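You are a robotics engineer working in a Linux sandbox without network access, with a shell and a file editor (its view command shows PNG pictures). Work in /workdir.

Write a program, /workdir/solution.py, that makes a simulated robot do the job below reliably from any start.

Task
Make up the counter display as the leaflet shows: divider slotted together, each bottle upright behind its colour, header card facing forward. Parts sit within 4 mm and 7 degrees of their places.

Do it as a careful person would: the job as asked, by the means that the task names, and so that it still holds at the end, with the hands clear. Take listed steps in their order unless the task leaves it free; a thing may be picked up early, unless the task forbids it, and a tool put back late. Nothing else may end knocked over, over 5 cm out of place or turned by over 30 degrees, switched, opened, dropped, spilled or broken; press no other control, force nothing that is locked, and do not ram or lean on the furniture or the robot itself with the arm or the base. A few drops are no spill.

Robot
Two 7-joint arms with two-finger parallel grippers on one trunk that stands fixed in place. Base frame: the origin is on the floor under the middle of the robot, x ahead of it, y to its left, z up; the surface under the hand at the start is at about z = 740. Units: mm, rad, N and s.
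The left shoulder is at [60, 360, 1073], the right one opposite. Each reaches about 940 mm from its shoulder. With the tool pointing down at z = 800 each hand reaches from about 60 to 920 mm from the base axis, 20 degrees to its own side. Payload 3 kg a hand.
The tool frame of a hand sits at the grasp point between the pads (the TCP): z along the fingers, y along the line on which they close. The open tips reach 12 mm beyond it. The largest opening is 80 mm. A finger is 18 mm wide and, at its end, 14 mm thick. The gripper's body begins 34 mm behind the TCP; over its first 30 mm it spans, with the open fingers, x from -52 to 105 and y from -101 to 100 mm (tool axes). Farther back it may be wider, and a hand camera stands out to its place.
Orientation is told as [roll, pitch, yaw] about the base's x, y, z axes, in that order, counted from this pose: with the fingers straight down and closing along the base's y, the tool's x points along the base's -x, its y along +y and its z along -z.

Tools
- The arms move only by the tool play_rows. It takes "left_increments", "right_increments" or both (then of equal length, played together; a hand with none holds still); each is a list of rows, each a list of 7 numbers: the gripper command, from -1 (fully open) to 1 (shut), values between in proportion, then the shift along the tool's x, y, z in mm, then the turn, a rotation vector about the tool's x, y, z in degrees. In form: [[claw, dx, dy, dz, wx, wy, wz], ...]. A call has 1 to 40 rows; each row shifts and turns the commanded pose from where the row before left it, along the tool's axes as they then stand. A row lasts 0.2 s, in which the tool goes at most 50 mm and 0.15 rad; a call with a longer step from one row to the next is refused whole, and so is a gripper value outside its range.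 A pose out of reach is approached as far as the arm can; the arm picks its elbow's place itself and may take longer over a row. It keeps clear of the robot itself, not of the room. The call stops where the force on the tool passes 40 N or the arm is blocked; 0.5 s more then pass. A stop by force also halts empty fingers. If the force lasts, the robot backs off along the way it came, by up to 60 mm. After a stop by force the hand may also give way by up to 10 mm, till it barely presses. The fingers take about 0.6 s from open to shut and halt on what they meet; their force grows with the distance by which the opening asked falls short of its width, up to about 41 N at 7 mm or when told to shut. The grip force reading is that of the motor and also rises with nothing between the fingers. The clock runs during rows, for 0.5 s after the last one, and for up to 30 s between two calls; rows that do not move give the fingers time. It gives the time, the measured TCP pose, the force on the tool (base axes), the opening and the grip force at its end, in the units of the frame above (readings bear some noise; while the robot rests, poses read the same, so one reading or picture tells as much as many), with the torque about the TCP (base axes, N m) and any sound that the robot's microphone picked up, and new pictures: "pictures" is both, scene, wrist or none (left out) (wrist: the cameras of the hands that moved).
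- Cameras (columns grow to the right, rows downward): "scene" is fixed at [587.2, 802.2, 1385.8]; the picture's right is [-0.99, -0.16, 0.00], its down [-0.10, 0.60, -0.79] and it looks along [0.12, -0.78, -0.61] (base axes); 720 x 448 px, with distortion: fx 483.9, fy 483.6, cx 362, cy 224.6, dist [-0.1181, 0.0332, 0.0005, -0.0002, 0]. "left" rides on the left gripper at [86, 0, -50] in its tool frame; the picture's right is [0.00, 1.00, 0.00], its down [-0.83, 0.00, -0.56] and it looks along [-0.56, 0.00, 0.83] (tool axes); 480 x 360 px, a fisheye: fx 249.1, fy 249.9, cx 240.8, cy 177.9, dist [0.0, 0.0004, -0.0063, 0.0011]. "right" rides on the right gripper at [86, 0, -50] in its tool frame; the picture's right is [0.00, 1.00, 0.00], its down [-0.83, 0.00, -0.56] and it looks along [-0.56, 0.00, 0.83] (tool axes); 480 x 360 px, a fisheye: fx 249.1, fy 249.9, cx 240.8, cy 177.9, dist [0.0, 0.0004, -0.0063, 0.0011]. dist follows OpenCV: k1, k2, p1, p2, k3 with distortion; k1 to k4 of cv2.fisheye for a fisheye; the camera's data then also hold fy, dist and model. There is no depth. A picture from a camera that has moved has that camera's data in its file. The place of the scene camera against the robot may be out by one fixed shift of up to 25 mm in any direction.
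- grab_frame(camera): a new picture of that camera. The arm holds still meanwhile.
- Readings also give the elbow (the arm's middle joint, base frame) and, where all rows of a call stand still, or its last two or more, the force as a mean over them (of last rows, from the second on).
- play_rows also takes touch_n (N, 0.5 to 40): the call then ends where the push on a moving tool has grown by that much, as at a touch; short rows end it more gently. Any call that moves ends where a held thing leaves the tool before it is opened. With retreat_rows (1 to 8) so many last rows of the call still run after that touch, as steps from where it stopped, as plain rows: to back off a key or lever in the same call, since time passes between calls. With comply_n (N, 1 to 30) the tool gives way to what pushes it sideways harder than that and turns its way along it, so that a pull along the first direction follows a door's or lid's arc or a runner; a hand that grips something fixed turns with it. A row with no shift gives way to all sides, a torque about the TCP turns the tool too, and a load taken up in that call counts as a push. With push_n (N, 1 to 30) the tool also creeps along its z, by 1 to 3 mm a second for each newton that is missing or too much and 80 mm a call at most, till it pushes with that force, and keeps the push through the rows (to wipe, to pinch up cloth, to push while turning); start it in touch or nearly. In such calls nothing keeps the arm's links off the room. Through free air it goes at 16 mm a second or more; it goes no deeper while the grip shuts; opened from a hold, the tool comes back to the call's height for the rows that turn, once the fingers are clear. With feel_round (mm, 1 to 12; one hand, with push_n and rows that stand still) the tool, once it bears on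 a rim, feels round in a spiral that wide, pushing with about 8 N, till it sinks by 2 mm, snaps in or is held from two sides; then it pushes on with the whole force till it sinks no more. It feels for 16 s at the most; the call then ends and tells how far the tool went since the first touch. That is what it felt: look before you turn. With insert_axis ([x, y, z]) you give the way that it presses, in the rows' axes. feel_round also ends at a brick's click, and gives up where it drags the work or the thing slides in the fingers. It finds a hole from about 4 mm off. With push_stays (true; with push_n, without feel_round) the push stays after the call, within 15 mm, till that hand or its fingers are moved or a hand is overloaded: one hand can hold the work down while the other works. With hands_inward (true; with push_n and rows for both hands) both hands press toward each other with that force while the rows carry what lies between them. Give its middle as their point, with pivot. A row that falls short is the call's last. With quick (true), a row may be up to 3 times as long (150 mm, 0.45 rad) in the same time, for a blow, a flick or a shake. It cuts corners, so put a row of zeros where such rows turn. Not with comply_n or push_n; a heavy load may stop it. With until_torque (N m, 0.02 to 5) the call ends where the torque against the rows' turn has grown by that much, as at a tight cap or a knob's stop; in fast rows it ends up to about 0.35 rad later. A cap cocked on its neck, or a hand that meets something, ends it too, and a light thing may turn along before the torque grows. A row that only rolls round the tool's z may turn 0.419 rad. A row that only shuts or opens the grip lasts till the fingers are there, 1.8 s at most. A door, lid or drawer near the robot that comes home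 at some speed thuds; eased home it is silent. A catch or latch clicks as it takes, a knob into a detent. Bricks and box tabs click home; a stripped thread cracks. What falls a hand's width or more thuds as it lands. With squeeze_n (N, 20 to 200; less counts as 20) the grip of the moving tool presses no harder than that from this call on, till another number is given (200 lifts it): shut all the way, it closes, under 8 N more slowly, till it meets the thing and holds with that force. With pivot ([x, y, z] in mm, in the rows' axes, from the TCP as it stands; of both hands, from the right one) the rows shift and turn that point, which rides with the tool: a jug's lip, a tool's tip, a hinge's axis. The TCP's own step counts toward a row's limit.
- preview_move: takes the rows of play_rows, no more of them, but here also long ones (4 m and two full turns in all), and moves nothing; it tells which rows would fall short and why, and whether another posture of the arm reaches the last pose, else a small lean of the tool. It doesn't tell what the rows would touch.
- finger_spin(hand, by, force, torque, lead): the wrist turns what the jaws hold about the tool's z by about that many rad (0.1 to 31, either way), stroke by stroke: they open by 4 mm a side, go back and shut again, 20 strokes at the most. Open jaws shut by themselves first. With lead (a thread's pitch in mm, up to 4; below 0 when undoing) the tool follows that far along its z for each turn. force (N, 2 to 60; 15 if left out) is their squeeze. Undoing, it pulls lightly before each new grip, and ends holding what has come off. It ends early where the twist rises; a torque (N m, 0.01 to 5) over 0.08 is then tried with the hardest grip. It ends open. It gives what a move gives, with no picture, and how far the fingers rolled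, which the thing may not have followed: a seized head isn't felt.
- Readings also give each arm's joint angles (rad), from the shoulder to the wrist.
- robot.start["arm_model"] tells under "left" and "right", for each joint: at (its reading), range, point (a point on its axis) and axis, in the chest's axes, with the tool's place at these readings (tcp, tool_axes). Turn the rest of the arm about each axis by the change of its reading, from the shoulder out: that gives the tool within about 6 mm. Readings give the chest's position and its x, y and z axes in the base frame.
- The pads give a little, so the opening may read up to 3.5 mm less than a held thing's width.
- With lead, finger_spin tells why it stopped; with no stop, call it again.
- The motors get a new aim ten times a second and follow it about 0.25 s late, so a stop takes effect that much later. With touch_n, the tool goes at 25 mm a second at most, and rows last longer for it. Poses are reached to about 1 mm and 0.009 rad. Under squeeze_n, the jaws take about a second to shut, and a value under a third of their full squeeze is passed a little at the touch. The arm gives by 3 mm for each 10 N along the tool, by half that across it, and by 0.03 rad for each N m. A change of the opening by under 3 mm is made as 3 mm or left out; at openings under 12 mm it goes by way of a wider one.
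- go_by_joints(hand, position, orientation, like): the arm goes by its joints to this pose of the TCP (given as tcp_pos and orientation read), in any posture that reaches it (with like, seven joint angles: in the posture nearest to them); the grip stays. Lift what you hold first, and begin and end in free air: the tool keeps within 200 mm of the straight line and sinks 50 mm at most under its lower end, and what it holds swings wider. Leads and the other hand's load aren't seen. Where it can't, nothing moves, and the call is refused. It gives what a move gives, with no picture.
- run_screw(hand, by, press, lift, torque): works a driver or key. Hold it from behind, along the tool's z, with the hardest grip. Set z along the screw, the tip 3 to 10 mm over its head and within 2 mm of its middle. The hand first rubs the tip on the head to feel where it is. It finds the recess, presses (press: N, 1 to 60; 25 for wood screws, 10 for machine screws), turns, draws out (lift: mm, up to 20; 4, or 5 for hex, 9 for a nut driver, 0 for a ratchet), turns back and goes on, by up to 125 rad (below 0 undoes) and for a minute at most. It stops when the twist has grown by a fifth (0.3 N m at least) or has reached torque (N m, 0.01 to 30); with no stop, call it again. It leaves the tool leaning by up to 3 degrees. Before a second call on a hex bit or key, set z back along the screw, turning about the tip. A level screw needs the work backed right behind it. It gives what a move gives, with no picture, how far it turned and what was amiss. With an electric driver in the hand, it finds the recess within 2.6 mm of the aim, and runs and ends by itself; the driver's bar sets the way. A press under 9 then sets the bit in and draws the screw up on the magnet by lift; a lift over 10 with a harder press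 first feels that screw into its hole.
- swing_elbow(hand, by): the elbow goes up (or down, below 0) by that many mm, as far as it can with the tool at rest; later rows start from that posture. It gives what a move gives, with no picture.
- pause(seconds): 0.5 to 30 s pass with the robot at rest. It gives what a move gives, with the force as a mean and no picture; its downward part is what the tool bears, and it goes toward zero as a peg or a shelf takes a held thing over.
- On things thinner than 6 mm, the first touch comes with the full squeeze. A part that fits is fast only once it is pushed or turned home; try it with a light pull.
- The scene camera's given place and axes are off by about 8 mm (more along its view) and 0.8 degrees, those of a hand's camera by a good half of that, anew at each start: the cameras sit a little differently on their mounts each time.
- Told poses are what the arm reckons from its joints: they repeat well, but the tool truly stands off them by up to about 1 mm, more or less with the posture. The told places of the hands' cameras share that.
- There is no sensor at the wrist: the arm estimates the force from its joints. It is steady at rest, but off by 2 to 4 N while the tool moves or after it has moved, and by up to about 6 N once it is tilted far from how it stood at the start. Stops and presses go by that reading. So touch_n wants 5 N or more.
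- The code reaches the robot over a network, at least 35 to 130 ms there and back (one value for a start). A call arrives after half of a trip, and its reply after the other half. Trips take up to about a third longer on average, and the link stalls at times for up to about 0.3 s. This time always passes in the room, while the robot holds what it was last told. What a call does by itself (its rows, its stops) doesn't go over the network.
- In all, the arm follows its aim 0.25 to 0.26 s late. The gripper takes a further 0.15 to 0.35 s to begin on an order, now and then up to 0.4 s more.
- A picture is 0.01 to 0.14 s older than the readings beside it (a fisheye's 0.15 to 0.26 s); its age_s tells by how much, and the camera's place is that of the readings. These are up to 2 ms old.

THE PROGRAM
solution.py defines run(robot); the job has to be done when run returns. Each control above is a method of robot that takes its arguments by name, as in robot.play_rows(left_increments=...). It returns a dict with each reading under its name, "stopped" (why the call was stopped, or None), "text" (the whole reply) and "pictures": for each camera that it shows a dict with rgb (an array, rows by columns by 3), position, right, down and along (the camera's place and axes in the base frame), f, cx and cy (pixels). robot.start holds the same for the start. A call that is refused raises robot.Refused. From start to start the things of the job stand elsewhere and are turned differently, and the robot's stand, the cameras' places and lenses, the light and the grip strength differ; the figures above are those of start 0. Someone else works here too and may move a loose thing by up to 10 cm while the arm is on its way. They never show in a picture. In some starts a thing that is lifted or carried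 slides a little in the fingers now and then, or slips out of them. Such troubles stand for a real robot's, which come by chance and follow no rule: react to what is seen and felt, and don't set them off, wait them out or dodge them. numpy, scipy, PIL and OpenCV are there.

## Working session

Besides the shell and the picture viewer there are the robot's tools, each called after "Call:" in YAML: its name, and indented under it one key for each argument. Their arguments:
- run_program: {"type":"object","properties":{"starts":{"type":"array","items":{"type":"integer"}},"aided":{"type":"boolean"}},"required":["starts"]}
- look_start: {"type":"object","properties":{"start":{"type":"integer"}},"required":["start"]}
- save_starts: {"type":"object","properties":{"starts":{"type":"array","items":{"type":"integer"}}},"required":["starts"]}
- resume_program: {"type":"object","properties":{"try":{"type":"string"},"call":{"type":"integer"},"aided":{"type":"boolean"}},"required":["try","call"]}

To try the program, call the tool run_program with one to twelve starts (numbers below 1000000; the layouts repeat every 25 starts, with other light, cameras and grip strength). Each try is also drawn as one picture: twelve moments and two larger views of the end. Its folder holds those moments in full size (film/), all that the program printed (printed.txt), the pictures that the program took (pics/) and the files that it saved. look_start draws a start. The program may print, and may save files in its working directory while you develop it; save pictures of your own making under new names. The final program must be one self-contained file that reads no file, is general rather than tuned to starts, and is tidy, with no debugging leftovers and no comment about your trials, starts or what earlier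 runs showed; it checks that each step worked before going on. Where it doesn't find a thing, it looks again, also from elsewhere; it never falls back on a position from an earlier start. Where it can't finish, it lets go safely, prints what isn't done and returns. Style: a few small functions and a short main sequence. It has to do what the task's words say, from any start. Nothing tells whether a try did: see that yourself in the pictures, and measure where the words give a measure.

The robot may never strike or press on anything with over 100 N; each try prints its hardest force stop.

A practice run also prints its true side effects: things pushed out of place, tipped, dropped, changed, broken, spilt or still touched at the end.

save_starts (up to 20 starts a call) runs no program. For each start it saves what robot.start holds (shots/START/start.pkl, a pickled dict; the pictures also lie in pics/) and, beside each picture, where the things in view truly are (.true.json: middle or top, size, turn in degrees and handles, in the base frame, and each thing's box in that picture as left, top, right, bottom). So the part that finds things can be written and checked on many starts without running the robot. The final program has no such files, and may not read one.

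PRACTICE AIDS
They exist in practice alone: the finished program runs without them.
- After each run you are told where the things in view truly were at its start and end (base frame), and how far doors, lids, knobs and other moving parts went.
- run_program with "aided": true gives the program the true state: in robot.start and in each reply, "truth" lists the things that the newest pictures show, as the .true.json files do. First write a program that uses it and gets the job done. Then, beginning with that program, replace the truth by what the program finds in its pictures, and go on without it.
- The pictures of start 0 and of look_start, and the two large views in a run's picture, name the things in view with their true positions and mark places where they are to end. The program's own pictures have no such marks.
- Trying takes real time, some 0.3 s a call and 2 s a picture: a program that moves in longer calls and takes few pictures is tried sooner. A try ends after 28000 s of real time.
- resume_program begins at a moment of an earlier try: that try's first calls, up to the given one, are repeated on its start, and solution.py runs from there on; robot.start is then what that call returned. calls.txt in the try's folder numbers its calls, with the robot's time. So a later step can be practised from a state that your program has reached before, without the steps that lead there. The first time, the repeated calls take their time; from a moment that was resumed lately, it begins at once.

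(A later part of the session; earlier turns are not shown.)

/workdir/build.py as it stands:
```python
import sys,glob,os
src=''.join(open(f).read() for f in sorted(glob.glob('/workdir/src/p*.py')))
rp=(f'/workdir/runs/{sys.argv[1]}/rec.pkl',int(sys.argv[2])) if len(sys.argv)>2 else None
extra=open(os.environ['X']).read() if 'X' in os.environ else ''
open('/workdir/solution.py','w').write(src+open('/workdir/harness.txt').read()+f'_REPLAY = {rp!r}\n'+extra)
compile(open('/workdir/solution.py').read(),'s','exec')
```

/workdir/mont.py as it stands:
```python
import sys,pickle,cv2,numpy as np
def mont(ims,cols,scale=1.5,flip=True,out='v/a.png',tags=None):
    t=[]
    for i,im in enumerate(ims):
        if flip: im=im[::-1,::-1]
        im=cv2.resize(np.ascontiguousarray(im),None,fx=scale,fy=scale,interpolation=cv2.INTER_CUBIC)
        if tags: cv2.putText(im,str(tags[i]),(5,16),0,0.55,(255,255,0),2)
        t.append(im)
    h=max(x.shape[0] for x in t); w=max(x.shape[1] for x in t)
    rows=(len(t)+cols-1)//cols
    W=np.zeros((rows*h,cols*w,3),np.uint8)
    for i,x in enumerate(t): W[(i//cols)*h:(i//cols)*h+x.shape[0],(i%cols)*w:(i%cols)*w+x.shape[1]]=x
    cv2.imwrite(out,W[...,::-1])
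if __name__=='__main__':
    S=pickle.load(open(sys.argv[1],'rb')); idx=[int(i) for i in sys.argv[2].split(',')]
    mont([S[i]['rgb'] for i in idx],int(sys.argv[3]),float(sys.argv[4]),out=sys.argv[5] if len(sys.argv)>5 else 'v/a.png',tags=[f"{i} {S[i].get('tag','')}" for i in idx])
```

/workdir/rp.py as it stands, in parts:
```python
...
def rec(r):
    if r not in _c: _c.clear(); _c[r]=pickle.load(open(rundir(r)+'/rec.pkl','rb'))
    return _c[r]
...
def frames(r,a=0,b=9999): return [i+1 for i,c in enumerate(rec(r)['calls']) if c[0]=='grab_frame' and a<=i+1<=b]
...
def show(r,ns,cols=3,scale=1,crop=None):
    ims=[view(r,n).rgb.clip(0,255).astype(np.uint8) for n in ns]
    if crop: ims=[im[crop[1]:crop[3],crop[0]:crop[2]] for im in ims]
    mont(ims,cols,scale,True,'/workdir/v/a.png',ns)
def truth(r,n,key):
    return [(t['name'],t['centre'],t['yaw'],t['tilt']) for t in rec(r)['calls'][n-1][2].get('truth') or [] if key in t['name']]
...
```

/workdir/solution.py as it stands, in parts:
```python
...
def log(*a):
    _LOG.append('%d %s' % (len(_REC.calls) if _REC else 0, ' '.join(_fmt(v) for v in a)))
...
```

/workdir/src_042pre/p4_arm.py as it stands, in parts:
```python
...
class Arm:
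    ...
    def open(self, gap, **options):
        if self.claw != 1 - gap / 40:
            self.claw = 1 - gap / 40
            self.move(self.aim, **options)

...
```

```bash
cd /workdir; sed -n 331,700p src/p7*.py; cat x6.txt; cat rp.py
```

```text
        log('looks right', looks_right)  #D
        if looks_right or not is_wary:
            slot, notch = find_notch(arm, scene, view, local) if shape is SHORT else (0, aside * (shape is HEADER))
            box.parts[name] = local
            if lower_card(arm, box.place @ local @ pose(aside, notch), slot):
                if shape is LONG:
                    stand_free(arm)
                return let_go(arm, 16, 35)
            del box.parts[name]
            arm.rise(arm.aim[2, 3] + 65, step=4)
        is_wary = grip_afresh(arm, scene) or looks_right
    raise Unfinished(f"the {name} doesn't go in")


def centre_long_strip(arm, scene):
    """Lifts the long strip off the box's floor and sets it on the midline, where the short ones can catch it."""
    box, seen = scene.box, scene.box.parts['long strip']
    local = pose(seen[0, 3], MIDLINE, FLOOR, yaw=180 * round(heading(seen) / 180))
    grip_holder(arm, scene, box, seen @ GRIPS[LONG], 3)
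    arm.load, arm.in_hand, box.parts['long strip'] = LONG, inverse(GRIPS[LONG]), local
    arm.go(*(arm.holding(box.place @ pose(z=2) @ each) for each in (seen, local)), step=2)
    arm.move(arm.holding(box.place @ pose(z=-5) @ local), step=1.5, touch_n=5)
    stand_free(arm)
    let_go(arm, 16, 35)


def draw_out(arm, scene, name):
    """Stands the held card straight, so that it doesn't bind in its slot, and lifts it out. The stand has to stay behind."""
    stand, lift = scene.stand, pose(z=25)
    x, y, z, _, pitch, _ = numbers(stand.parts.pop(name))
    straight = arm.holding(stand.place @ pose(x, y, z, pitch=pitch))
    arm.go(straight, lift @ straight, step=8)
    view = arm.look()
    stayed, came = (measure(arm, scene, stand, view, place)[1] for place in (stand.place, lift @ stand.place))
    log('drawn', stayed, came)  #D
    if came > max(stayed, 0.55):
        arm.move(straight, step=4, touch_n=7)
        let_go(arm, 22, 35)
        raise Setback(f'the {name} is stuck in the stand')


def fetch_card(arm, scene, name):
    """Takes a card from the stand, or from where it has fallen."""
    if is_in_slot(arm, scene, name):
        take_card(arm, scene, name)
        draw_out(arm, scene, name)
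    else:
        pinch_flat(arm, scene, find_fallen(arm, scene, name))


def check_card(arm, scene, name):
    box = scene.box
    turn = 45 if arm.twist(box.place @ box.parts[name]) < 0 else -45
    spot = inverse(box.parts[name]) @ pose(yaw=heading(box.parts[name]))
    if not find_card(arm, scene, box, name, spot, turn, {X: 3, Y: 5, YAW: 2}):
        del box.parts[name]
        raise Setback(f"the {name} isn't in its place")


def put_card(arm, scene, name):
    """Lowers a card into the box and checks that it stands in its place."""
    box = scene.box
    if not box.parts:
        keep_box_in_reach(arm, arm.other, scene)
    if not arm.load and name not in box.parts:
        fetch_card(arm, scene, name)
    if arm.load and arm.in_hand[2, 2] < 0.5:
        turn_upright(arm, scene)
    if arm.load:
        insert_card(arm, scene, name)
    check_card(arm, scene, name)
    if name == 'long strip' and abs(box.parts[name][1, 3] - MIDLINE) > 2:
        log('CENTRE')  #D
        centre_long_strip(arm, scene)
        check_card(arm, scene, name)


# ---------------------------------------------------------------- the bottles

def grip_bottle(arm, scene, bottle):
    """Grips a loose bottle. One that stands gets a last look from just above it."""
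    find_bottle(arm, scene, bottle)
    hand, drawback = bottle_grip(arm, bottle.place, scene.obstacles(but=bottle))
    log('bottle grip', numbers(hand), drawback)  #D
    if drawback > 16:
        raise Setback(f'a {bottle.colour} bottle is out of reach or leaves the hand no room')
    seen = pose(*bottle.place[:3, 3], yaw=heading(hand)) if is_upright(bottle.place) else bottle.place
    thickness = 28.8 if (inverse(seen) @ hand)[2, 3] > 80 else 40
    arm.open(thickness + 19.2)
    arm.travel(hand @ pose(z=45))
    if is_upright(seen):
        measure_bottle(arm, scene, bottle)
        if apart(bottle.place, seen) > 8 or not is_upright(bottle.place):
            raise Setback('a bottle is not where it was')
    close_on(arm, pose(*(bottle.place - seen)[:3, 3]) @ hand, thickness)
    arm.load, arm.in_hand = BOTTLE, inverse(hand) @ seen
    scene.bottles.remove(bottle)
    scene.handled.add(bottle.colour)


def put_aside(arm, scene, bottle, near, keep_from):
    bottle.place = set_down(arm, scene, near, keep_from)
    scene.bottles.append(bottle)


def awkwardness(arm, scene, bottle):
    return np.inf if arm.load else bottle_grip(arm, bottle.place, scene.obstacles(but=bottle))[1]


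def move_bottle(arm, scene, bottle, near, keep_from):
    """Moves a loose bottle to a free spot, with the other hand if that has a much better grip on it."""
    if awkwardness(arm.other, scene, bottle) + 4 < awkwardness(arm, scene, bottle):
        arm = arm.other
    grip_bottle(arm, scene, bottle)
    put_aside(arm, scene, bottle, near, keep_from)


def stand_up(arm, scene, bottle):
    """Stands up a bottle that lies, after moving the neighbours that leave the hand no room."""
    find_bottle(min(arm, arm.other, key=lambda each: each.strain(facing(each, bottle.place))), scene, bottle)
    for other in sorted(scene.bottles, key=lambda each: apart(each.middle(), bottle.middle()))[1:5]:
        if min(awkwardness(each, scene, bottle) for each in (arm, arm.other)) < 3:
            break
        if is_upright(other.place) and apart(other.middle(), bottle.middle()) < 170:
            move_bottle(arm, scene, other, other.place, keep_from=[bottle.middle(), scene.box.place])
    for _ in range(3):
        if not is_upright(bottle.place):
            move_bottle(arm, scene, bottle, bottle.middle(), keep_from=[scene.box.place])


def nearest_bottle(scene, colour):
    """The distance from the box of the nearest loose bottle of this colour, and that bottle."""
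    return min(((apart(each.place, scene.box.place), each) for each in scene.bottles if each.colour == colour),
               key=lambda pair: pair[0], default=(np.inf, None))


def take_bottle(arm, scene, colour):
    """Takes a loose bottle of this colour so that it hangs straight below the hand. Any that have fallen are stood up."""
    for bottle in [each for each in scene.bottles if not is_upright(each.place)]:
        stand_up(arm, scene, bottle)
    _, bottle = nearest_bottle(scene, colour)
    if bottle is None:
        raise Setback(f'no {colour} bottle is in sight')
    if awkwardness(arm, scene, bottle) > 12:
        move_bottle(arm, scene, bottle, bottle.place, keep_from=[scene.box.place])
    for _ in range(4):
        grip_bottle(arm, scene, bottle)
        if is_upright(arm.in_hand):
            return
        put_aside(arm, scene, bottle, bottle.middle(), keep_from=[scene.box.place])
    raise Setback(f"a {colour} bottle can't be gripped from above")


def hangs_straight(arm, view):
    """Measures how the held bottle sits between the fingers. Tells whether it still hangs straight, by its cap."""
    if arm.gap < 20:
        arm.in_hand = inverse(NOZZLE_GRIP)
        return False
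    place, quality = fit(view, BOTTLE, search_edges(view, BOTTLE, arm.pose @ arm.in_hand, {X: 3, Y: 2}), (X, Y))
    if quality < 0.43:
        guesses = (search_edges(view, BOTTLE, arm.pose @ pose(pitch=pitch) @ arm.in_hand, {X: 5, Y: 3, Z: 10})
                   for pitch in range(-16, 17, 4))
        tilted, _ = best(fit(view, BOTTLE, guess, (X, Y, Z, ROLL, PITCH)) for guess in guesses)
        log('bottle free', numbers(inverse(place) @ tilted))  #D
        if abs(numbers(inverse(place) @ tilted)[PITCH]) > 7:
            place = tilted
    arm.in_hand = inverse(arm.pose) @ place
    log('bottle_in_hand', numbers(arm.in_hand), quality)  #D
    return is_upright(arm.in_hand)


def lower_bottle(arm, place):
    """Lowers the held bottle, and a little to each side if it lands on a divider. Tells whether it came down to the floor."""
    for x, y in ((0, 0), (2.5, 0), (-2.5, 0), (0, 2.5), (0, -2.5)):
        above, low, below = (arm.holding(place @ pose(x, y, z)) for z in (63, 4, -5))
        arm.rise(above[2, 3], step=5)
        if arm.move(above, low, step=5, touch_n=7):
            arm.move(below, step=2, touch_n=5)
        log('seated', numbers(inverse(place) @ arm.pose @ arm.in_hand))  #D
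        if not 40 < height_over(arm, place) < 62:
            break
    return height_over(arm, place) < 12


def insert_bottle(arm, scene, cell):
    """Lowers the held bottle into its cell. If it has slid or is blocked, it is stood on the table to be gripped afresh."""
    box = scene.box
    local = easiest(arm, scene, BOTTLE, cell_places(*cell))
    views = (confirm(arm, scene, box, arm.holding(box.place @ local @ pose(z=z))) for z in (130, 70))
    arm.rise(TABLE + GRIPS[BOTTLE][2, 3] + 15)
    if hangs_straight(arm, arm.look()) and all(hangs_straight(arm, view) for view in views):
        box.parts[cell] = local
        if lower_bottle(arm, box.place @ local):
            return let_go(arm, 40, 45)
        del box.parts[cell]
        arm.rise(TABLE + 235, step=10)
    put_aside(arm, scene, Bottle(scene.labels[cell[1]], None), arm.pose, keep_from=[box.place])
    raise Setback("a bottle doesn't go in")


def put_bottle(arm, scene, cell):
    """Stands a bottle of the colour that the label asks for in this cell, unless one has dropped into it, and checks it."""
    box, colour = scene.box, scene.labels[cell[1]]
    if len(box.parts) < len(CARDS):
        keep_box_in_reach(arm.other, arm, scene)
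    if not arm.load and cell not in box.parts:
        if any(map(scene.missing, COLOURS)):
            find_bottles(arm, scene)
        if scene.missing(colour) and is_filled(arm, scene, cell):
            return
        take_bottle(arm, scene, colour)
    if arm.load:
        insert_bottle(arm, scene, cell)
    if not is_filled(arm, scene, cell):
        raise Setback("a bottle isn't in its cell")


def fill_row(arm, scene, row):
    """Fills a row, each time with the bottle that has the shortest way."""
    find_bottles(arm, scene)
    while cells := [(row, column) for column in range(len(COLUMNS)) if (row, column) not in scene.box.parts]:
        persist(put_bottle, arm, scene, min(cells, key=lambda cell: nearest_bottle(scene, scene.labels[cell[1]])[0]))


def bottles_back(arm, scene):
    """Puts back a bottle that isn't needed, if it had to be moved."""
    for bottle in list(scene.bottles):
        home = scene.homes.get(bottle.colour, bottle.place)
        if bottle.colour in scene.handled and apart(bottle.place, home) > 25:
            move_bottle(arm, scene, bottle, home, keep_from=[])


# ---------------------------------------------------------------- the job

def persist(step, *arguments):
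    """Does a step, anew after each setback."""
    for _ in range(10):
        try:
            return step(*arguments)
        except Setback as setback:
            reason = setback
            log('SETBACK', setback)  #D
    raise Unfinished(reason)


def make_up_display(left, right, scene):
    persist(survey, left, right, scene)
    persist(place_box, left, right, scene)
    persist(pull_stand, left, scene)
    scene.labels = persist(read_labels, (left, right), scene)
    log(scene.labels)  #D
    persist(header_aside, left, scene)
    for name in ('long strip', 'short strip 1', 'short strip 2', 'short strip 3'):
        persist(put_card, left, scene, name)
    for row in range(len(ROWS)):
        fill_row(right, scene, row)
    persist(put_card, left, scene, 'header')


def clear_away(arm, scene):
    if arm.load:
        set_down(arm, scene, arm.pose, keep_from=[scene.box.place])
    arm.park()


def attempt(robot, step, *arguments):
    """Does a step, and says what kept it from its end."""
    try:
        step(*arguments)
    except (Unfinished, Setback, robot.Refused) as reason:
        print(f'Stopped: {reason}.')
        log('STOPPED', reason)  #D


def report(scene):
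    cards = [f'the {name}' for name in CARDS if name not in scene.box.parts]
    bottles = len(ROWS) * len(COLUMNS) - sum(part not in CARDS for part in scene.box.parts)
    left_out = cards + [f'{bottles} of the bottles'] * (bottles > 0)
    print(f'Not in the display: {", ".join(left_out)}.' if left_out else 'The display is made up.')


def run(robot):
    left, right, scene = Arm(robot, 'left'), Arm(robot, 'right'), Scene()
    left.other, right.other = right, left
    attempt(robot, make_up_display, left, right, scene)
    for arm in sorted((left, right), key=lambda arm: arm.load is None):
        attempt(robot, clear_away, arm, scene)
    attempt(robot, persist, stand_back, left, scene)
    attempt(robot, persist, bottles_back, right, scene)
    for arm in (left, right):
        attempt(robot, arm.park)
    report(scene)
# strips only, long strip set off the midline on purpose
import random as _random
_lower = lower_card
def lower_card(arm, place, slot):
    if arm.load is LONG:
        _random.seed(int(abs(arm.pose[0, 3]) * 1000))
        off = _random.uniform(2, 4.5) * _random.choice((-1, 1)); log('OFFSET', off)
        place = place @ pose(y=off)
    return _lower(arm, place, slot)
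def centre_long_strip(arm, scene): pass
def make_up_display(left, right, scene):
    persist(survey, left, right, scene)
    persist(place_box, left, right, scene)
    persist(pull_stand, left, scene)
    persist(header_aside, left, scene)
    for name in ('long strip', 'short strip 1', 'short strip 2', 'short strip 3'):
        persist(put_card, left, scene, name)
def stand_back(*a): pass
def bottles_back(*a): pass
"""offline replay helpers"""
import sys,glob,pickle,types,numpy as np,cv2
from mont import mont
def module(src=None):
    src=src or ''.join(open(f).read() for f in sorted(glob.glob('/workdir/'+__import__('os').environ.get('SRC','src')+'/p*.py')))+open('/workdir/harness.txt').read()+'_REPLAY=None\n'
    m=types.ModuleType('sol'); exec(compile(src,'sol','exec'),m.__dict__); return m
M=module()
globals().update({k:v for k,v in M.__dict__.items() if not k.startswith('__')})
def rundir(r): return sorted(glob.glob(f'/workdir/runs/{r}*'))[0]
_c={}
def rec(r):
    if r not in _c: _c.clear(); _c[r]=pickle.load(open(rundir(r)+'/rec.pkl','rb'))
    return _c[r]
def mounts(r):
    out=[]
    for l in open(rundir(r)+'/log.txt'):
        if ' mount [' in l: out.append(pose(*map(float,l.split('[')[1].split(']')[0].split())))
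    return dict(zip(('right','left'),out))
def hand(r,n,side):
    for c in rec(r)['calls'][:n][::-1]:
        if side+'_tcp_pos' in c[2]: return pose(*c[2][side+'_tcp_pos'],*np.degrees(c[2][side+'_orientation'])),c[2][side+'_finger_gap']
_g={}
def gains(r,side):
    if (r,side) not in _g: _g[r,side]=white_balance(M._unpack(rec(r)['start'])['pictures'][side]['rgb'])
    return _g[r,side]
def view(r,n):
    """view of call n (1-based, a grab_frame)"""
    c=rec(r)['calls'][n-1]; assert c[0]=='grab_frame',c[0]
    side=c[1]['camera']; H,g=hand(r,n,side)
    v=View(M._unpack(c[2])['pictures'][side],mounts(r).get(side,np.eye(4)),gains(r,side),[(hand_in_view(g),H)]); v.hand=H; v.gap=g; v.truth=c[2].get('truth'); v.side=side; v.n=n
    return v
def frames(r,a=0,b=9999): return [i+1 for i,c in enumerate(rec(r)['calls']) if c[0]=='grab_frame' and a<=i+1<=b]
def overlay(v,items,scale=3,crop=True,blockers=(),pad=15,draw=True):
    im=cv2.resize(v.rgb.clip(0,255).astype(np.uint8),None,fx=scale,fy=scale,interpolation=cv2.INTER_CUBIC); al=[]
    for k,(sh,pl) in enumerate(items):
        p,_=v.outline(sh,pl,blockers)
        if not len(p): continue
        uv=(v.project(apply(pl,p))+0.5)*scale-0.5; al.append(uv)
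        if draw:
          for u in uv: cv2.circle(im,(int(u[0]*16),int(u[1]*16)),16,[(255,0,0),(0,255,255),(255,0,255)][k%3],-1,cv2.LINE_AA,4)
    if crop and al:
        al=np.concatenate(al); a=np.maximum(al.min(0)-pad*scale,0).astype(int); b=(al.max(0)+pad*scale).astype(int); im=im[a[1]:b[1],a[0]:b[0]]
    return im
def show(r,ns,cols=3,scale=1,crop=None):
    ims=[view(r,n).rgb.clip(0,255).astype(np.uint8) for n in ns]
    if crop: ims=[im[crop[1]:crop[3],crop[0]:crop[2]] for im in ims]
    mont(ims,cols,scale,True,'/workdir/v/a.png',ns)
def truth(r,n,key):
    return [(t['name'],t['centre'],t['yaw'],t['tilt']) for t in rec(r)['calls'][n-1][2].get('truth') or [] if key in t['name']]
if __name__=='__main__':
    a=sys.argv; ns=[int(x) for x in a[2].split(',')] if '-' not in a[2] else frames(a[1],*map(int,a[2].split('-')))
    show(a[1],ns,int(a[3]) if len(a)>3 else 3,float(a[4]) if len(a)>4 else 1,list(map(int,a[5].split(','))) if len(a)>5 else None)
def state(r,n):
    """(left,right,scene) of the run's own program after n calls, recast into the current code's classes"""
    src=open(rundir(r)+'/solution.py').read(); m=module(src); old=rec(r); got={}
    f=m.make_up_display
    def g(l,rr,sc): got['s']=l,rr,sc; f(l,rr,sc)
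    m.make_up_display=g; m._REC=m._Recorder(None,old,n)
    try: m._run(m._REC)
    except m._End: pass
    l,rr,o=got['s']; sc=Scene()
    for a,b in((sc.box,o.box),(sc.stand,o.stand)): a.place,a.home,a.settled,a.parts=b.place,b.home,b.settled,b.parts
    sc.bottles=[Bottle(b.colour,b.place) for b in o.bottles]; sc.labels,sc.spots,sc.fixtures=o.labels,o.spots,o.fixtures
    return sc
```

```bash
cd /workdir; python build.py; grep -n -e OFFSET -e entered -e seated -e " long " -e SETBACK -e tilt -e find_card -e STOP runs/044_start204*/log.txt | cut -c1-170 | head -50; echo; grep -n -e OFFSET -e entered -e seated -e " long " -e SETBACK -e tilt -e find_card -e STOP runs/044_start211*/log.txt | cut -c1-170 | head -50
```

```text
59:65 find_card header [-0.1 109.3 8.0 1.1 0.0 0.0] 0.95
77:85 find_card long strip [0.8 55.2 8.0 -0.0 0.0 -0.0] 0.88
91:100 OFFSET -4.20
95:103 entered [3.3 -0.7 3.6 -0.2 0.3 0.1]
97:104 seated [3.5 -0.9 0.9 -0.1 0.1 0.2]
100:115 tilt (1 1 1)
108:123 find_card long strip [-0.8 -8.8 4.0 0.0 0.0 0.1] 0.72
113:127 find_card long strip [-1.0 -8.8 4.0 0.0 0.0 0.1] 0.77
118:132 find_card short strip 1 [1.2 -109.1 8.0 0.5 0.0 -0.0] 0.96
133:147 long [-0.1 -1.1 0.0 0.0 0.0 -0.2] 0.55
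137:150 entered [-3.1 9.2 57.5 -0.1 4.5 -0.0]
147:159 long [0.3 -0.5 0.0 0.0 0.0 -0.1] 0.57
151:162 entered [-2.8 8.5 57.5 0.1 4.5 0.0]
161:171 long [0.3 -1.2 0.0 0.0 0.0 -0.1] 0.56
165:174 entered [-2.7 8.2 57.8 0.0 4.4 -0.0]
175:183 long [0.4 -1.2 0.0 0.0 0.0 -0.3] 0.61
179:186 entered [-2.8 9.4 57.1 -0.1 4.6 -0.3]
189:195 long [-0.1 -3.5 0.0 0.0 0.0 0.4] 0.55
193:198 entered [2.0 8.6 39.4 -0.2 0.6 -0.1]
195:199 seated [1.8 6.5 31.8 0.0 0.5 -0.2]
198:201 seated [1.5 0.9 28.0 -0.1 0.0 0.1]
201:203 seated [1.3 -0.3 28.0 -0.1 0.0 0.2]
204:205 seated [2.0 -0.1 27.7 -0.1 0.0 -0.3]
215:215 long [0.1 0.2 0.0 0.0 0.0 0.2] 0.35
216:215 SETBACK the long strip doesn't stand
221:218 long [0.3 1.2 0.0 0.0 0.0 0.2] 0.36
222:218 SETBACK the long strip doesn't stand
226:220 long [-0.1 -0.7 0.0 0.0 0.0 0.0] 0.35
227:220 SETBACK the long strip doesn't stand
231:222 long [0.5 2.6 0.0 0.0 0.0 -0.0] 0.39
232:222 SETBACK the long strip doesn't stand
236:224 long [-0.0 -1.2 0.0 0.0 0.0 0.3] 0.35
237:224 SETBACK the long strip doesn't stand
241:226 long [-0.2 3.0 0.0 0.0 0.0 -0.6] 0.36
242:226 SETBACK the long strip doesn't stand
246:228 long [-0.4 2.9 0.0 0.0 0.0 -0.0] 0.38
247:228 SETBACK the long strip doesn't stand
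251:230 long [-0.1 -1.2 0.0 0.0 0.0 0.2] 0.33
252:230 SETBACK the long strip doesn't stand
256:232 long [0.3 -1.0 0.0 0.0 0.0 0.3] 0.34
257:232 SETBACK the long strip doesn't stand
261:234 long [-0.1 3.2 0.0 0.0 0.0 -0.4] 0.33
262:234 SETBACK the long strip doesn't stand
263:234 STOPPED the long strip doesn't stand

68:76 SETBACK the box is not where it was
91:101 find_card header [0.4 109.7 8.0 1.1 0.0 0.0] 0.99
109:121 find_card long strip [0.4 54.9 8.0 -0.1 0.0 0.0] 0.92
123:136 OFFSET 4.06
127:139 entered [3.4 -0.3 14.8 -0.1 0.3 -0.0]
129:140 seated [3.0 -0.4 10.0 0.1 0.1 -0.0]
132:142 seated [3.3 0.4 7.8 -0.0 0.5 -0.0]
135:144 seated [4.0 -0.1 7.9 -0.1 0.3 -0.0]
138:146 seated [3.7 -0.3 8.0 0.2 0.0 -0.0]
142:158 tilt (-3 -2 -3)
150:166 find_card long strip [-0.2 -7.9 4.0 0.0 0.0 -178.9] 0.33
155:171 find_card long strip [-1.0 -6.8 4.0 0.0 0.0 -178.2] 0.29
160:176 find_card long strip [0.7 -6.9 4.0 0.0 0.0 -179.8] 0.35
161:176 SETBACK the long strip isn't in its place
166:181 find_card long strip [12.5 54.8 8.0 3.5 0.0 -0.0] 0.16
171:186 find_card long strip [17.7 55.9 7.9 -2.6 0.0 -0.0] 0.15
176:191 find_card long strip [11.9 54.2 8.0 -0.6 0.0 -0.0] 0.15
187:216 SETBACK the long strip was dropped and does not lie where it can be picked up
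191:220 find_card long strip [9.5 54.7 8.0 -0.4 0.0 -0.0] 0.13
196:225 find_card long strip [17.7 55.3 8.0 -2.8 0.0 -0.0] 0.16
201:230 find_card long strip [12.2 54.4 8.0 -0.3 0.0 -0.0] 0.17
212:255 SETBACK the long strip was dropped and does not lie where it can be picked up
216:259 find_card long strip [7.8 55.1 8.0 0.1 0.0 -0.0] 0.14
221:264 find_card long strip [17.6 55.3 8.0 -3.2 0.0 0.0] 0.18
226:269 find_card long strip [12.5 55.1 8.0 0.4 0.0 0.0] 0.17
237:294 SETBACK the long strip was dropped and does not lie where it can be picked up
241:298 find_card long strip [9.6 54.8 8.0 2.6 0.0 0.0] 0.19
246:303 find_card long strip [17.3 54.6 8.0 -4.0 0.0 -0.0] 0.15
251:308 find_card long strip [13.7 54.2 8.0 -0.6 0.0 -0.0] 0.15
262:333 SETBACK the long strip was dropped and does not lie where it can be picked up
266:337 find_card long strip [7.7 54.9 8.0 0.5 0.0 -0.0] 0.17
271:342 find_card long strip [17.4 55.9 7.9 -2.7 0.0 -0.0] 0.16
276:347 find_card long strip [7.9 54.3 8.0 -0.3 0.0 0.0] 0.19
287:372 SETBACK the long strip was dropped and does not lie where it can be picked up
291:376 find_card long strip [9.3 54.0 8.0 -0.0 0.0 0.0] 0.14
296:381 find_card long strip [17.1 54.7 8.0 -3.2 0.0 0.0] 0.14
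301:386 find_card long strip [12.6 54.7 8.0 0.1 0.0 0.0] 0.19
312:411 SETBACK the long strip was dropped and does not lie where it can be picked up
316:415 find_card long strip [9.1 54.3 8.0 0.4 0.0 0.0] 0.16
321:420 find_card long strip [17.7 55.5 8.0 -2.5 0.0 0.0] 0.17
326:425 find_card long strip [7.3 55.2 8.0 0.6 0.0 -0.0] 0.21
337:450 SETBACK the long strip was dropped and does not lie where it can be picked up
341:454 find_card long strip [9.3 54.9 8.0 0.7 0.0 -0.0] 0.16
346:459 find_card long strip [17.7 54.7 8.0 1.3 0.0 -0.0] 0.16
351:464 find_card long strip [11.4 54.6 8.0 -0.0 0.0 0.0] 0.17
362:489 SETBACK the long strip was dropped and does not lie where it can be picked up
366:493 find_card long strip [8.2 54.5 8.0 2.3 0.0 0.0] 0.18
371:498 find_card long strip [17.8 54.7 8.0 -4.0 0.0 0.0] 0.19
376:503 find_card long strip [8.0 54.2 8.0 -0.6 0.0 0.0] 0.18
387:528 SETBACK the long strip was dropped and does not lie where it can be picked up
```

```bash
cd /workdir; W=170 ./lg 044_start211 130 166 all; python - <<'E'
from rp import *
for n in frames('044_start211',130,180): print(n, truth('044_start211',n,'long'), truth('044_start211',n,'box'))
show('044_start211',frames('044_start211',134,172),3,1)
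E
```

```text
130   l [818.5 325.9 780.1 -0.1 -0.0 -62.3] e [0.3 0.3 0.0 0.2 0.0 -0.2] g 2.90 F (-0.50 1.10 -0.90) 
131   l [818.5 325.6 805.1 0.0 -0.0 -62.3] e [0.4 0.3 0.3 0.1 0.0 -0.2] g 2.90 F (0.90 0.40 -2.80) 
133 drawn 0.84 0.29
134   l [675.3 144.7 972.1 0.0 -0.0 148.0] e [-0.5 0.1 -0.1 0.0 -0.1 0.0] g 2.90 F (1.30 0.00 -0.40) 
136 confirm box [638.7 82.9 -32.0] moved [0.3 -0.3 0.0] 0.98
136 looks right True
136 OFFSET 4.06
137   l [589.2 104.9 972.1 0.0 4.0 148.0] e [-0.1 -0.8 -0.9 0.1 0.3 0.2] g 2.90 F (1.20 -0.60 0.10) 
138   l [589.2 104.9 842.3 0.0 4.0 148.0] e [-0.3 -0.4 -0.1 0.1 0.3 -0.3] g 2.90 F (0.10 0.40 -1.20) 
139   l [583.5 108.5 779.1 -0.0 -0.0 148.0] e [-0.5 -0.2 11.5 -0.1 0.3 -0.0] g 2.90 F (0.40 0.60 -1.10) TOUCH 27
139 entered [3.4 -0.3 14.8 -0.1 0.3 -0.0]
140   l [583.5 108.5 779.1 -0.0 -0.0 148.0] e [-0.9 -0.4 6.9 0.1 0.1 -0.0] g 2.90 F (0.80 0.20 -0.30) TOUCH 3
140 seated [3.0 -0.4 10.0 0.1 0.1 -0.0]
141   l [583.5 108.5 787.5 -0.0 -0.0 148.0] e [0.5 0.3 0.1 -0.0 -0.5 -0.0] g 2.90 F (1.00 0.30 -1.40) 
142   l [583.5 108.5 779.1 -0.0 -0.0 148.0] e [-0.4 0.4 4.3 -0.0 0.5 -0.0] g 2.90 F (-0.20 1.10 2.10) TOUCH 2
142 seated [3.3 0.4 7.8 -0.0 0.5 -0.0]
143   l [583.5 108.5 784.9 -0.0 -0.0 148.0] e [0.9 0.1 0.6 -0.1 -0.4 0.1] g 2.90 F (-4.80 4.60 6.50) 
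144   l [583.5 108.5 779.1 -0.0 -0.0 148.0] e [0.2 -0.1 4.6 -0.1 0.3 -0.0] g 2.90 F (0.80 -0.30 -2.50) TOUCH 2
144 seated [4.0 -0.1 7.9 -0.1 0.3 -0.0]
145   l [583.5 108.5 785.2 -0.0 -0.0 148.0] e [0.3 -0.5 0.2 0.2 -0.6 -0.0] g 2.90 F (1.30 -0.30 -0.80) 
146   l [583.5 108.5 779.1 -0.0 -0.0 148.0] e [-0.3 -0.5 5.0 0.2 0.0 -0.0] g 2.90 F (1.00 -0.20 0.80) TOUCH 2
146 seated [3.7 -0.3 8.0 0.2 0.0 -0.0]
147   l [583.5 108.5 785.6 -0.0 -0.0 148.0] e [0.6 -0.4 -0.3 -0.1 -0.7 0.0] g 2.90 F (0.30 0.90 1.10) 
150   l [583.4 108.6 785.5 -0.0 -0.2 148.0] e [-0.1 0.4 -0.2 -0.1 -0.4 0.0] g 3.80 F (1.10 0.20 -2.00) 
152   l [583.4 108.5 785.5 -0.1 -0.3 148.0] e [-0.1 0.3 -0.2 -0.1 -0.3 0.0] g 8.00 F (1.30 0.20 -1.90) 
158 tilt (-3 -2 -3)
159   l [583.4 108.4 785.4 -0.1 -0.4 148.0] e [-0.1 0.2 -0.1 -0.0 -0.2 0.0] g 16.00 F (1.10 0.10 -2.10) 
160   l [583.6 108.2 820.4 -0.1 -0.4 148.0] e [0.2 0.2 -0.4 -0.0 -0.2 0.0] g 16.00 F (1.20 1.00 -2.00) 
161   l [583.5 108.2 990.0 -0.1 -0.5 148.0] e [-1.8 0.0 -0.6 -0.0 -0.1 0.0] g 16.00 F (0.80 0.20 -1.10) 
162   l [583.9 107.9 989.9 -0.1 -0.5 148.0] e [-1.6 0.4 -0.1 -0.1 -0.1 0.0] g 80.00 F (0.90 0.90 -0.90) 
163   l swing [638.7 82.9 990.0 0.0 0.0 -167.0] e [-0.4 0.2 -0.4 0.1 -0.1 0.2] 
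164   l [638.7 82.9 940.0 0.0 0.0 -167.0] e [0.2 -0.2 0.3 0.2 -0.1 -0.0] g 80.00 F (1.30 0.50 -0.40) 
166 confirm box [633.4 83.1 -32.8] moved [-4.6 -2.6 -0.8] 0.96
166 find_card long strip [-0.2 -7.9 4.0 0.0 0.0 -178.9] 0.33
133 [('long divider strip', [793.0, 375.0, 808.0], -63.0, 7)] [('counter box', [640.0, 83.0, 771.0], -32.0, 0)]
136 [('long divider strip', [724.0, 115.0, 975.0], 148.0, 7)] [('counter box', [640.0, 83.0, 771.0], -32.0, 0)]
149 [('long divider strip', [632.0, 79.0, 797.0], 148.0, 15)] [('counter box', [634.0, 83.0, 771.0], -33.0, 0)]
154 [('long divider strip', [633.0, 78.0, 796.0], 148.0, 16)] [('counter box', [635.0, 83.0, 771.0], -33.0, 0)]
156 [('long divider strip', [633.0, 78.0, 796.0], 148.0, 16)] [('counter box', [635.0, 83.0, 771.0], -33.0, 0)]
158 [('long divider strip', [633.0, 78.0, 796.0], 148.0, 16)] [('counter box', [635.0, 83.0, 771.0], -33.0, 0)]
166 [('long divider strip', [633.0, 78.0, 796.0], 148.0, 16)] [('counter box', [635.0, 83.0, 771.0], -33.0, 0)]
171 [('long divider strip', [633.0, 78.0, 796.0], 148.0, 16)] [('counter box', [635.0, 83.0, 771.0], -33.0, 0)]
176 [('long divider strip', [633.0, 78.0, 796.0], 148.0, 16)] [('counter box', [635.0, 83.0, 771.0], -33.0, 0)]
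```

View /workdir/v/a.png

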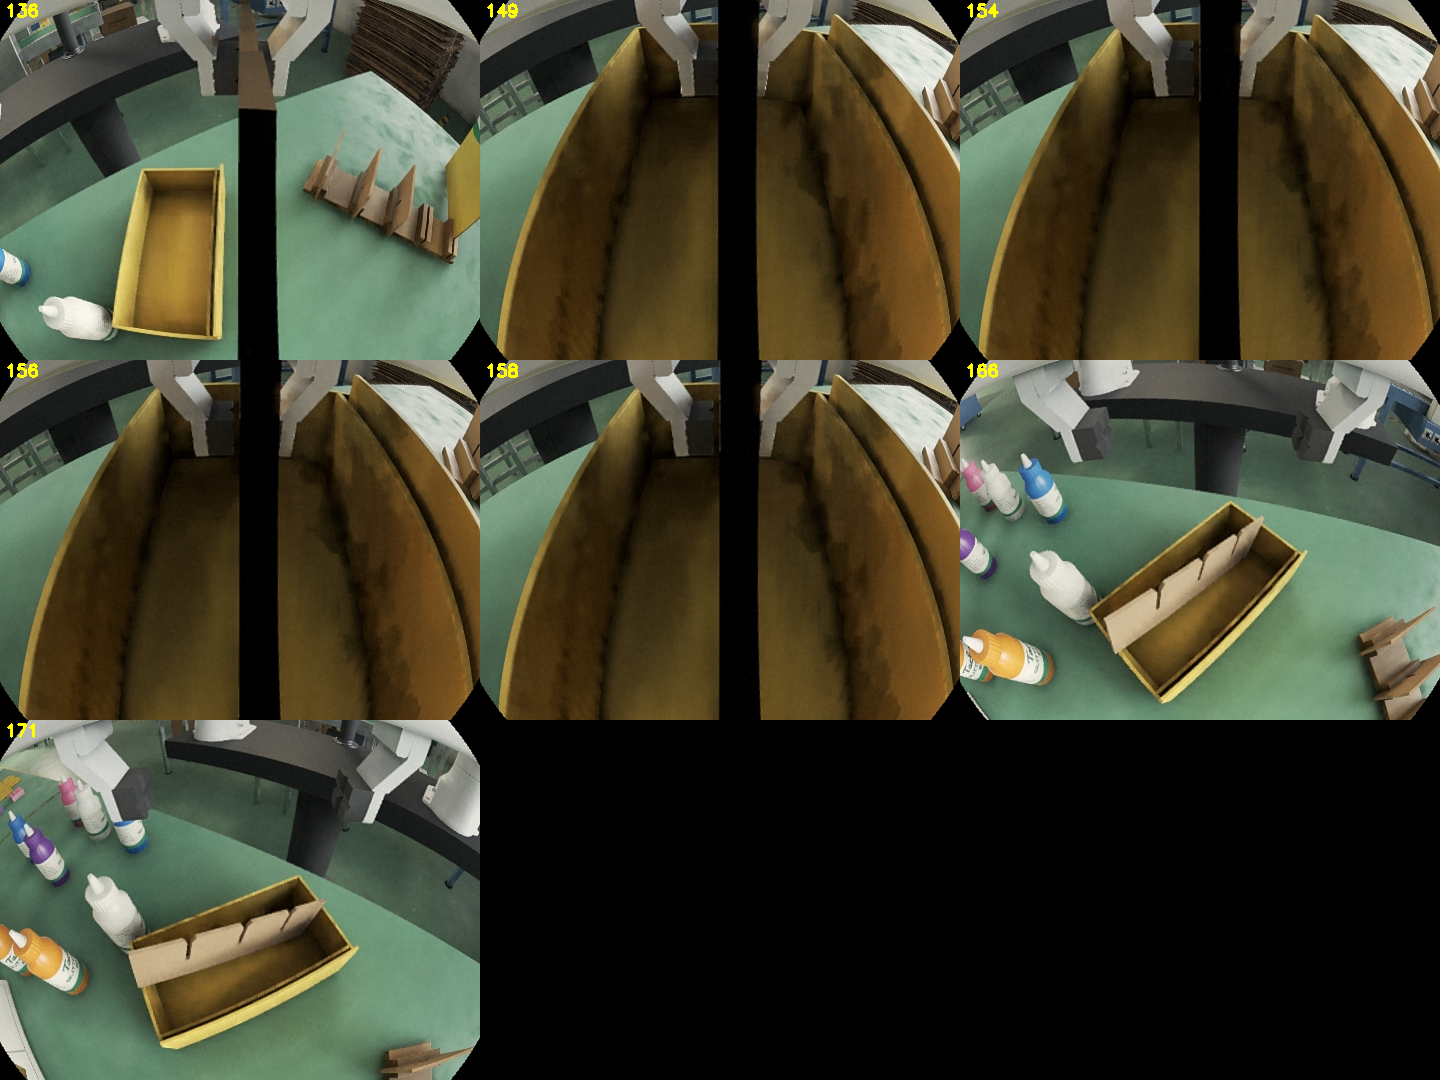

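```bash
cd /workdir; W=190 ./lg 044_start211 119 133 all; python - <<'E'
from rp import *
r='044_start211'
for n in range(119,137):
    c=rec(r)['calls'][n-1]
    print(n,c[0], truth(r,n,'long'))
import glob
for d in sorted(glob.glob('runs/04[34]_*')):
    r=d.split('/')[1]
    ns=[int(l.split()[0]) for l in open(d+'/log.txt') if ' drawn ' in l]
    print(r,[(n,[(t[0][:5],t[3]) for t in truth(r,n,'') if ('strip' in t[0] or 'header' in t[0]) and t[3]>1]) for n in ns])
E
```

```text
119   l [783.3 359.2 940.0 0.0 0.0 -17.3] e [-0.1 -0.1 -0.8 -0.1 0.1 -0.1] g 79.70 F (1.10 -0.20 -0.10) 
121 confirm stand [743.3 349.6 -62.2] moved [-0.1 0.1 0.2] 0.93
121 find_card long strip [0.4 54.9 8.0 -0.1 0.0 0.0] 0.92
122   l [783.3 359.2 939.8 -0.0 0.0 -17.4] e [-0.1 -0.1 -0.4 -0.1 0.1 -0.1] g 22.10 F (1.30 -0.20 0.40) 
123   l [783.3 359.2 990.0 -0.1 0.1 -17.4] e [-0.3 -0.2 -0.8 -0.1 0.1 -0.0] g 22.10 F (1.00 0.40 -1.60) 
124   l swing [818.1 325.8 990.0 -0.1 0.0 -62.2] e [0.0 0.2 -0.3 -0.3 0.1 0.0] 
125   l [818.1 325.8 815.0 -0.1 0.0 -62.2] e [0.5 0.7 0.7 0.1 -0.0 0.2] g 22.10 F (0.90 -1.00 -1.90) 
127 confirm stand [743.6 350.0 -62.3] moved [-0.1 0.5 -0.1] 0.92
128   l [818.4 326.0 815.2 -0.1 0.0 -62.3] e [0.6 0.3 0.8 0.2 -0.0 0.3] g 22.10 F (0.90 -1.10 -1.70) 
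129   l [818.4 326.0 780.0 -0.1 0.0 -62.3] e [0.5 0.4 0.3 0.3 0.0 -0.2] g 22.10 F (0.50 -0.30 -0.80) 
130   l [818.5 325.9 780.1 -0.1 -0.0 -62.3] e [0.3 0.3 0.0 0.2 0.0 -0.2] g 2.90 F (-0.50 1.10 -0.90) 
131   l [818.5 325.6 805.1 0.0 -0.0 -62.3] e [0.4 0.3 0.3 0.1 0.0 -0.2] g 2.90 F (0.90 0.40 -2.80) 
133 drawn 0.84 0.29
119 play_rows [('long divider strip', [794.0, 375.0, 777.0], -62.0, 0)]
120 pause [('long divider strip', [794.0, 375.0, 777.0], -62.0, 0)]
121 grab_frame [('long divider strip', [794.0, 375.0, 777.0], -62.0, 0)]
122 play_rows [('long divider strip', [794.0, 375.0, 777.0], -62.0, 0)]
123 play_rows [('long divider strip', [794.0, 375.0, 777.0], -62.0, 0)]
124 go_by_joints [('long divider strip', [794.0, 375.0, 777.0], -62.0, 0)]
125 play_rows [('long divider strip', [794.0, 375.0, 777.0], -62.0, 0)]
126 pause [('long divider strip', [794.0, 375.0, 777.0], -62.0, 0)]
127 grab_frame [('long divider strip', [794.0, 375.0, 777.0], -62.0, 0)]
128 play_rows [('long divider strip', [794.0, 375.0, 777.0], -62.0, 0)]
129 play_rows [('long divider strip', [794.0, 375.0, 777.0], -62.0, 0)]
130 play_rows [('long divider strip', [794.0, 376.0, 783.0], -63.0, 7)]
131 play_rows [('long divider strip', [793.0, 375.0, 808.0], -63.0, 7)]
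132 pause [('long divider strip', [793.0, 375.0, 808.0], -63.0, 7)]
133 grab_frame [('long divider strip', [793.0, 375.0, 808.0], -63.0, 7)]
134 play_rows [('long divider strip', [724.0, 115.0, 975.0], 148.0, 7)]
135 pause [('long divider strip', [724.0, 115.0, 975.0], 148.0, 7)]
136 grab_frame [('long divider strip', [724.0, 115.0, 975.0], 148.0, 7)]
043_start204 [(104, [('heade', 4)]), (147, [('heade', 3)]), (179, [('heade', 3)]), (211, [('heade', 3)]), (241, [('short', 2), ('heade', 3)])]
043_start205 [(151, [('heade', 4)]), (194, [('heade', 3)]), (242, [('long ', 90), ('heade', 3)]), (282, [('long ', 90), ('heade', 4)]), (318, [('long ', 90), ('heade', 3)])]
043_start210 [(125, [('heade', 3)]), (168, [('short', 11), ('heade', 3)]), (219, [('heade', 3)]), (251, [('heade', 3)]), (281, [('heade', 3)])]
043_start212 [(125, [('heade', 3)]), (168, [('heade', 3)]), (212, [('heade', 3)]), (256, [('heade', 4)]), (286, [('short', 2), ('heade', 3)])]
043_start213 [(146, [('heade', 3)]), (189, [('heade', 3)]), (221, [('heade', 4)]), (253, [('heade', 4)]), (283, [('heade', 3)])]
043_start214 [(131, [('heade', 3)]), (208, [('heade', 4)]), (240, [('heade', 4)]), (272, [('heade', 3)]), (302, [('heade', 3)])]
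043_start28 [(126, [('heade', 4)]), (169, [('heade', 4)]), (201, [('heade', 4)]), (233, [('heade', 4)]), (263, [('short', 2), ('heade', 3)])]
043_start40 [(125, [('heade', 3)]), (198, [('heade', 3)]), (230, [('heade', 3)]), (262, [('heade', 3)]), (292, [('short', 2), ('heade', 3)])]
044_start203 [(121, [('heade', 3)]), (164, [('heade', 3)]), (196, [('heade', 3)]), (228, [('heade', 4)])]
044_start204 [(97, [('heade', 3)]), (144, [('heade', 3)])]
044_start205 [(144, [('heade', 3)]), (187, [('heade', 4)]), (219, [('heade', 3)]), (251, [('short', 17), ('heade', 3)])]
044_start208 [(139, [('heade', 3)]), (182, [('heade', 4)]), (214, [('heade', 4)]), (246, [('heade', 4)])]
044_start210 [(120, [('heade', 4)]), (167, [('heade', 4)]), (199, [('heade', 4)]), (231, [('heade', 4)])]
044_start211 [(133, [('long ', 7), ('heade', 3)])]
044_start212 [(120, [('heade', 3)]), (167, [('heade', 4)]), (199, [('heade', 3)]), (231, [('heade', 4)])]
044_start215 [(123, [('heade', 3)]), (170, [('heade', 4)]), (205, [('heade', 3)]), (242, [('heade', 4)])]
```

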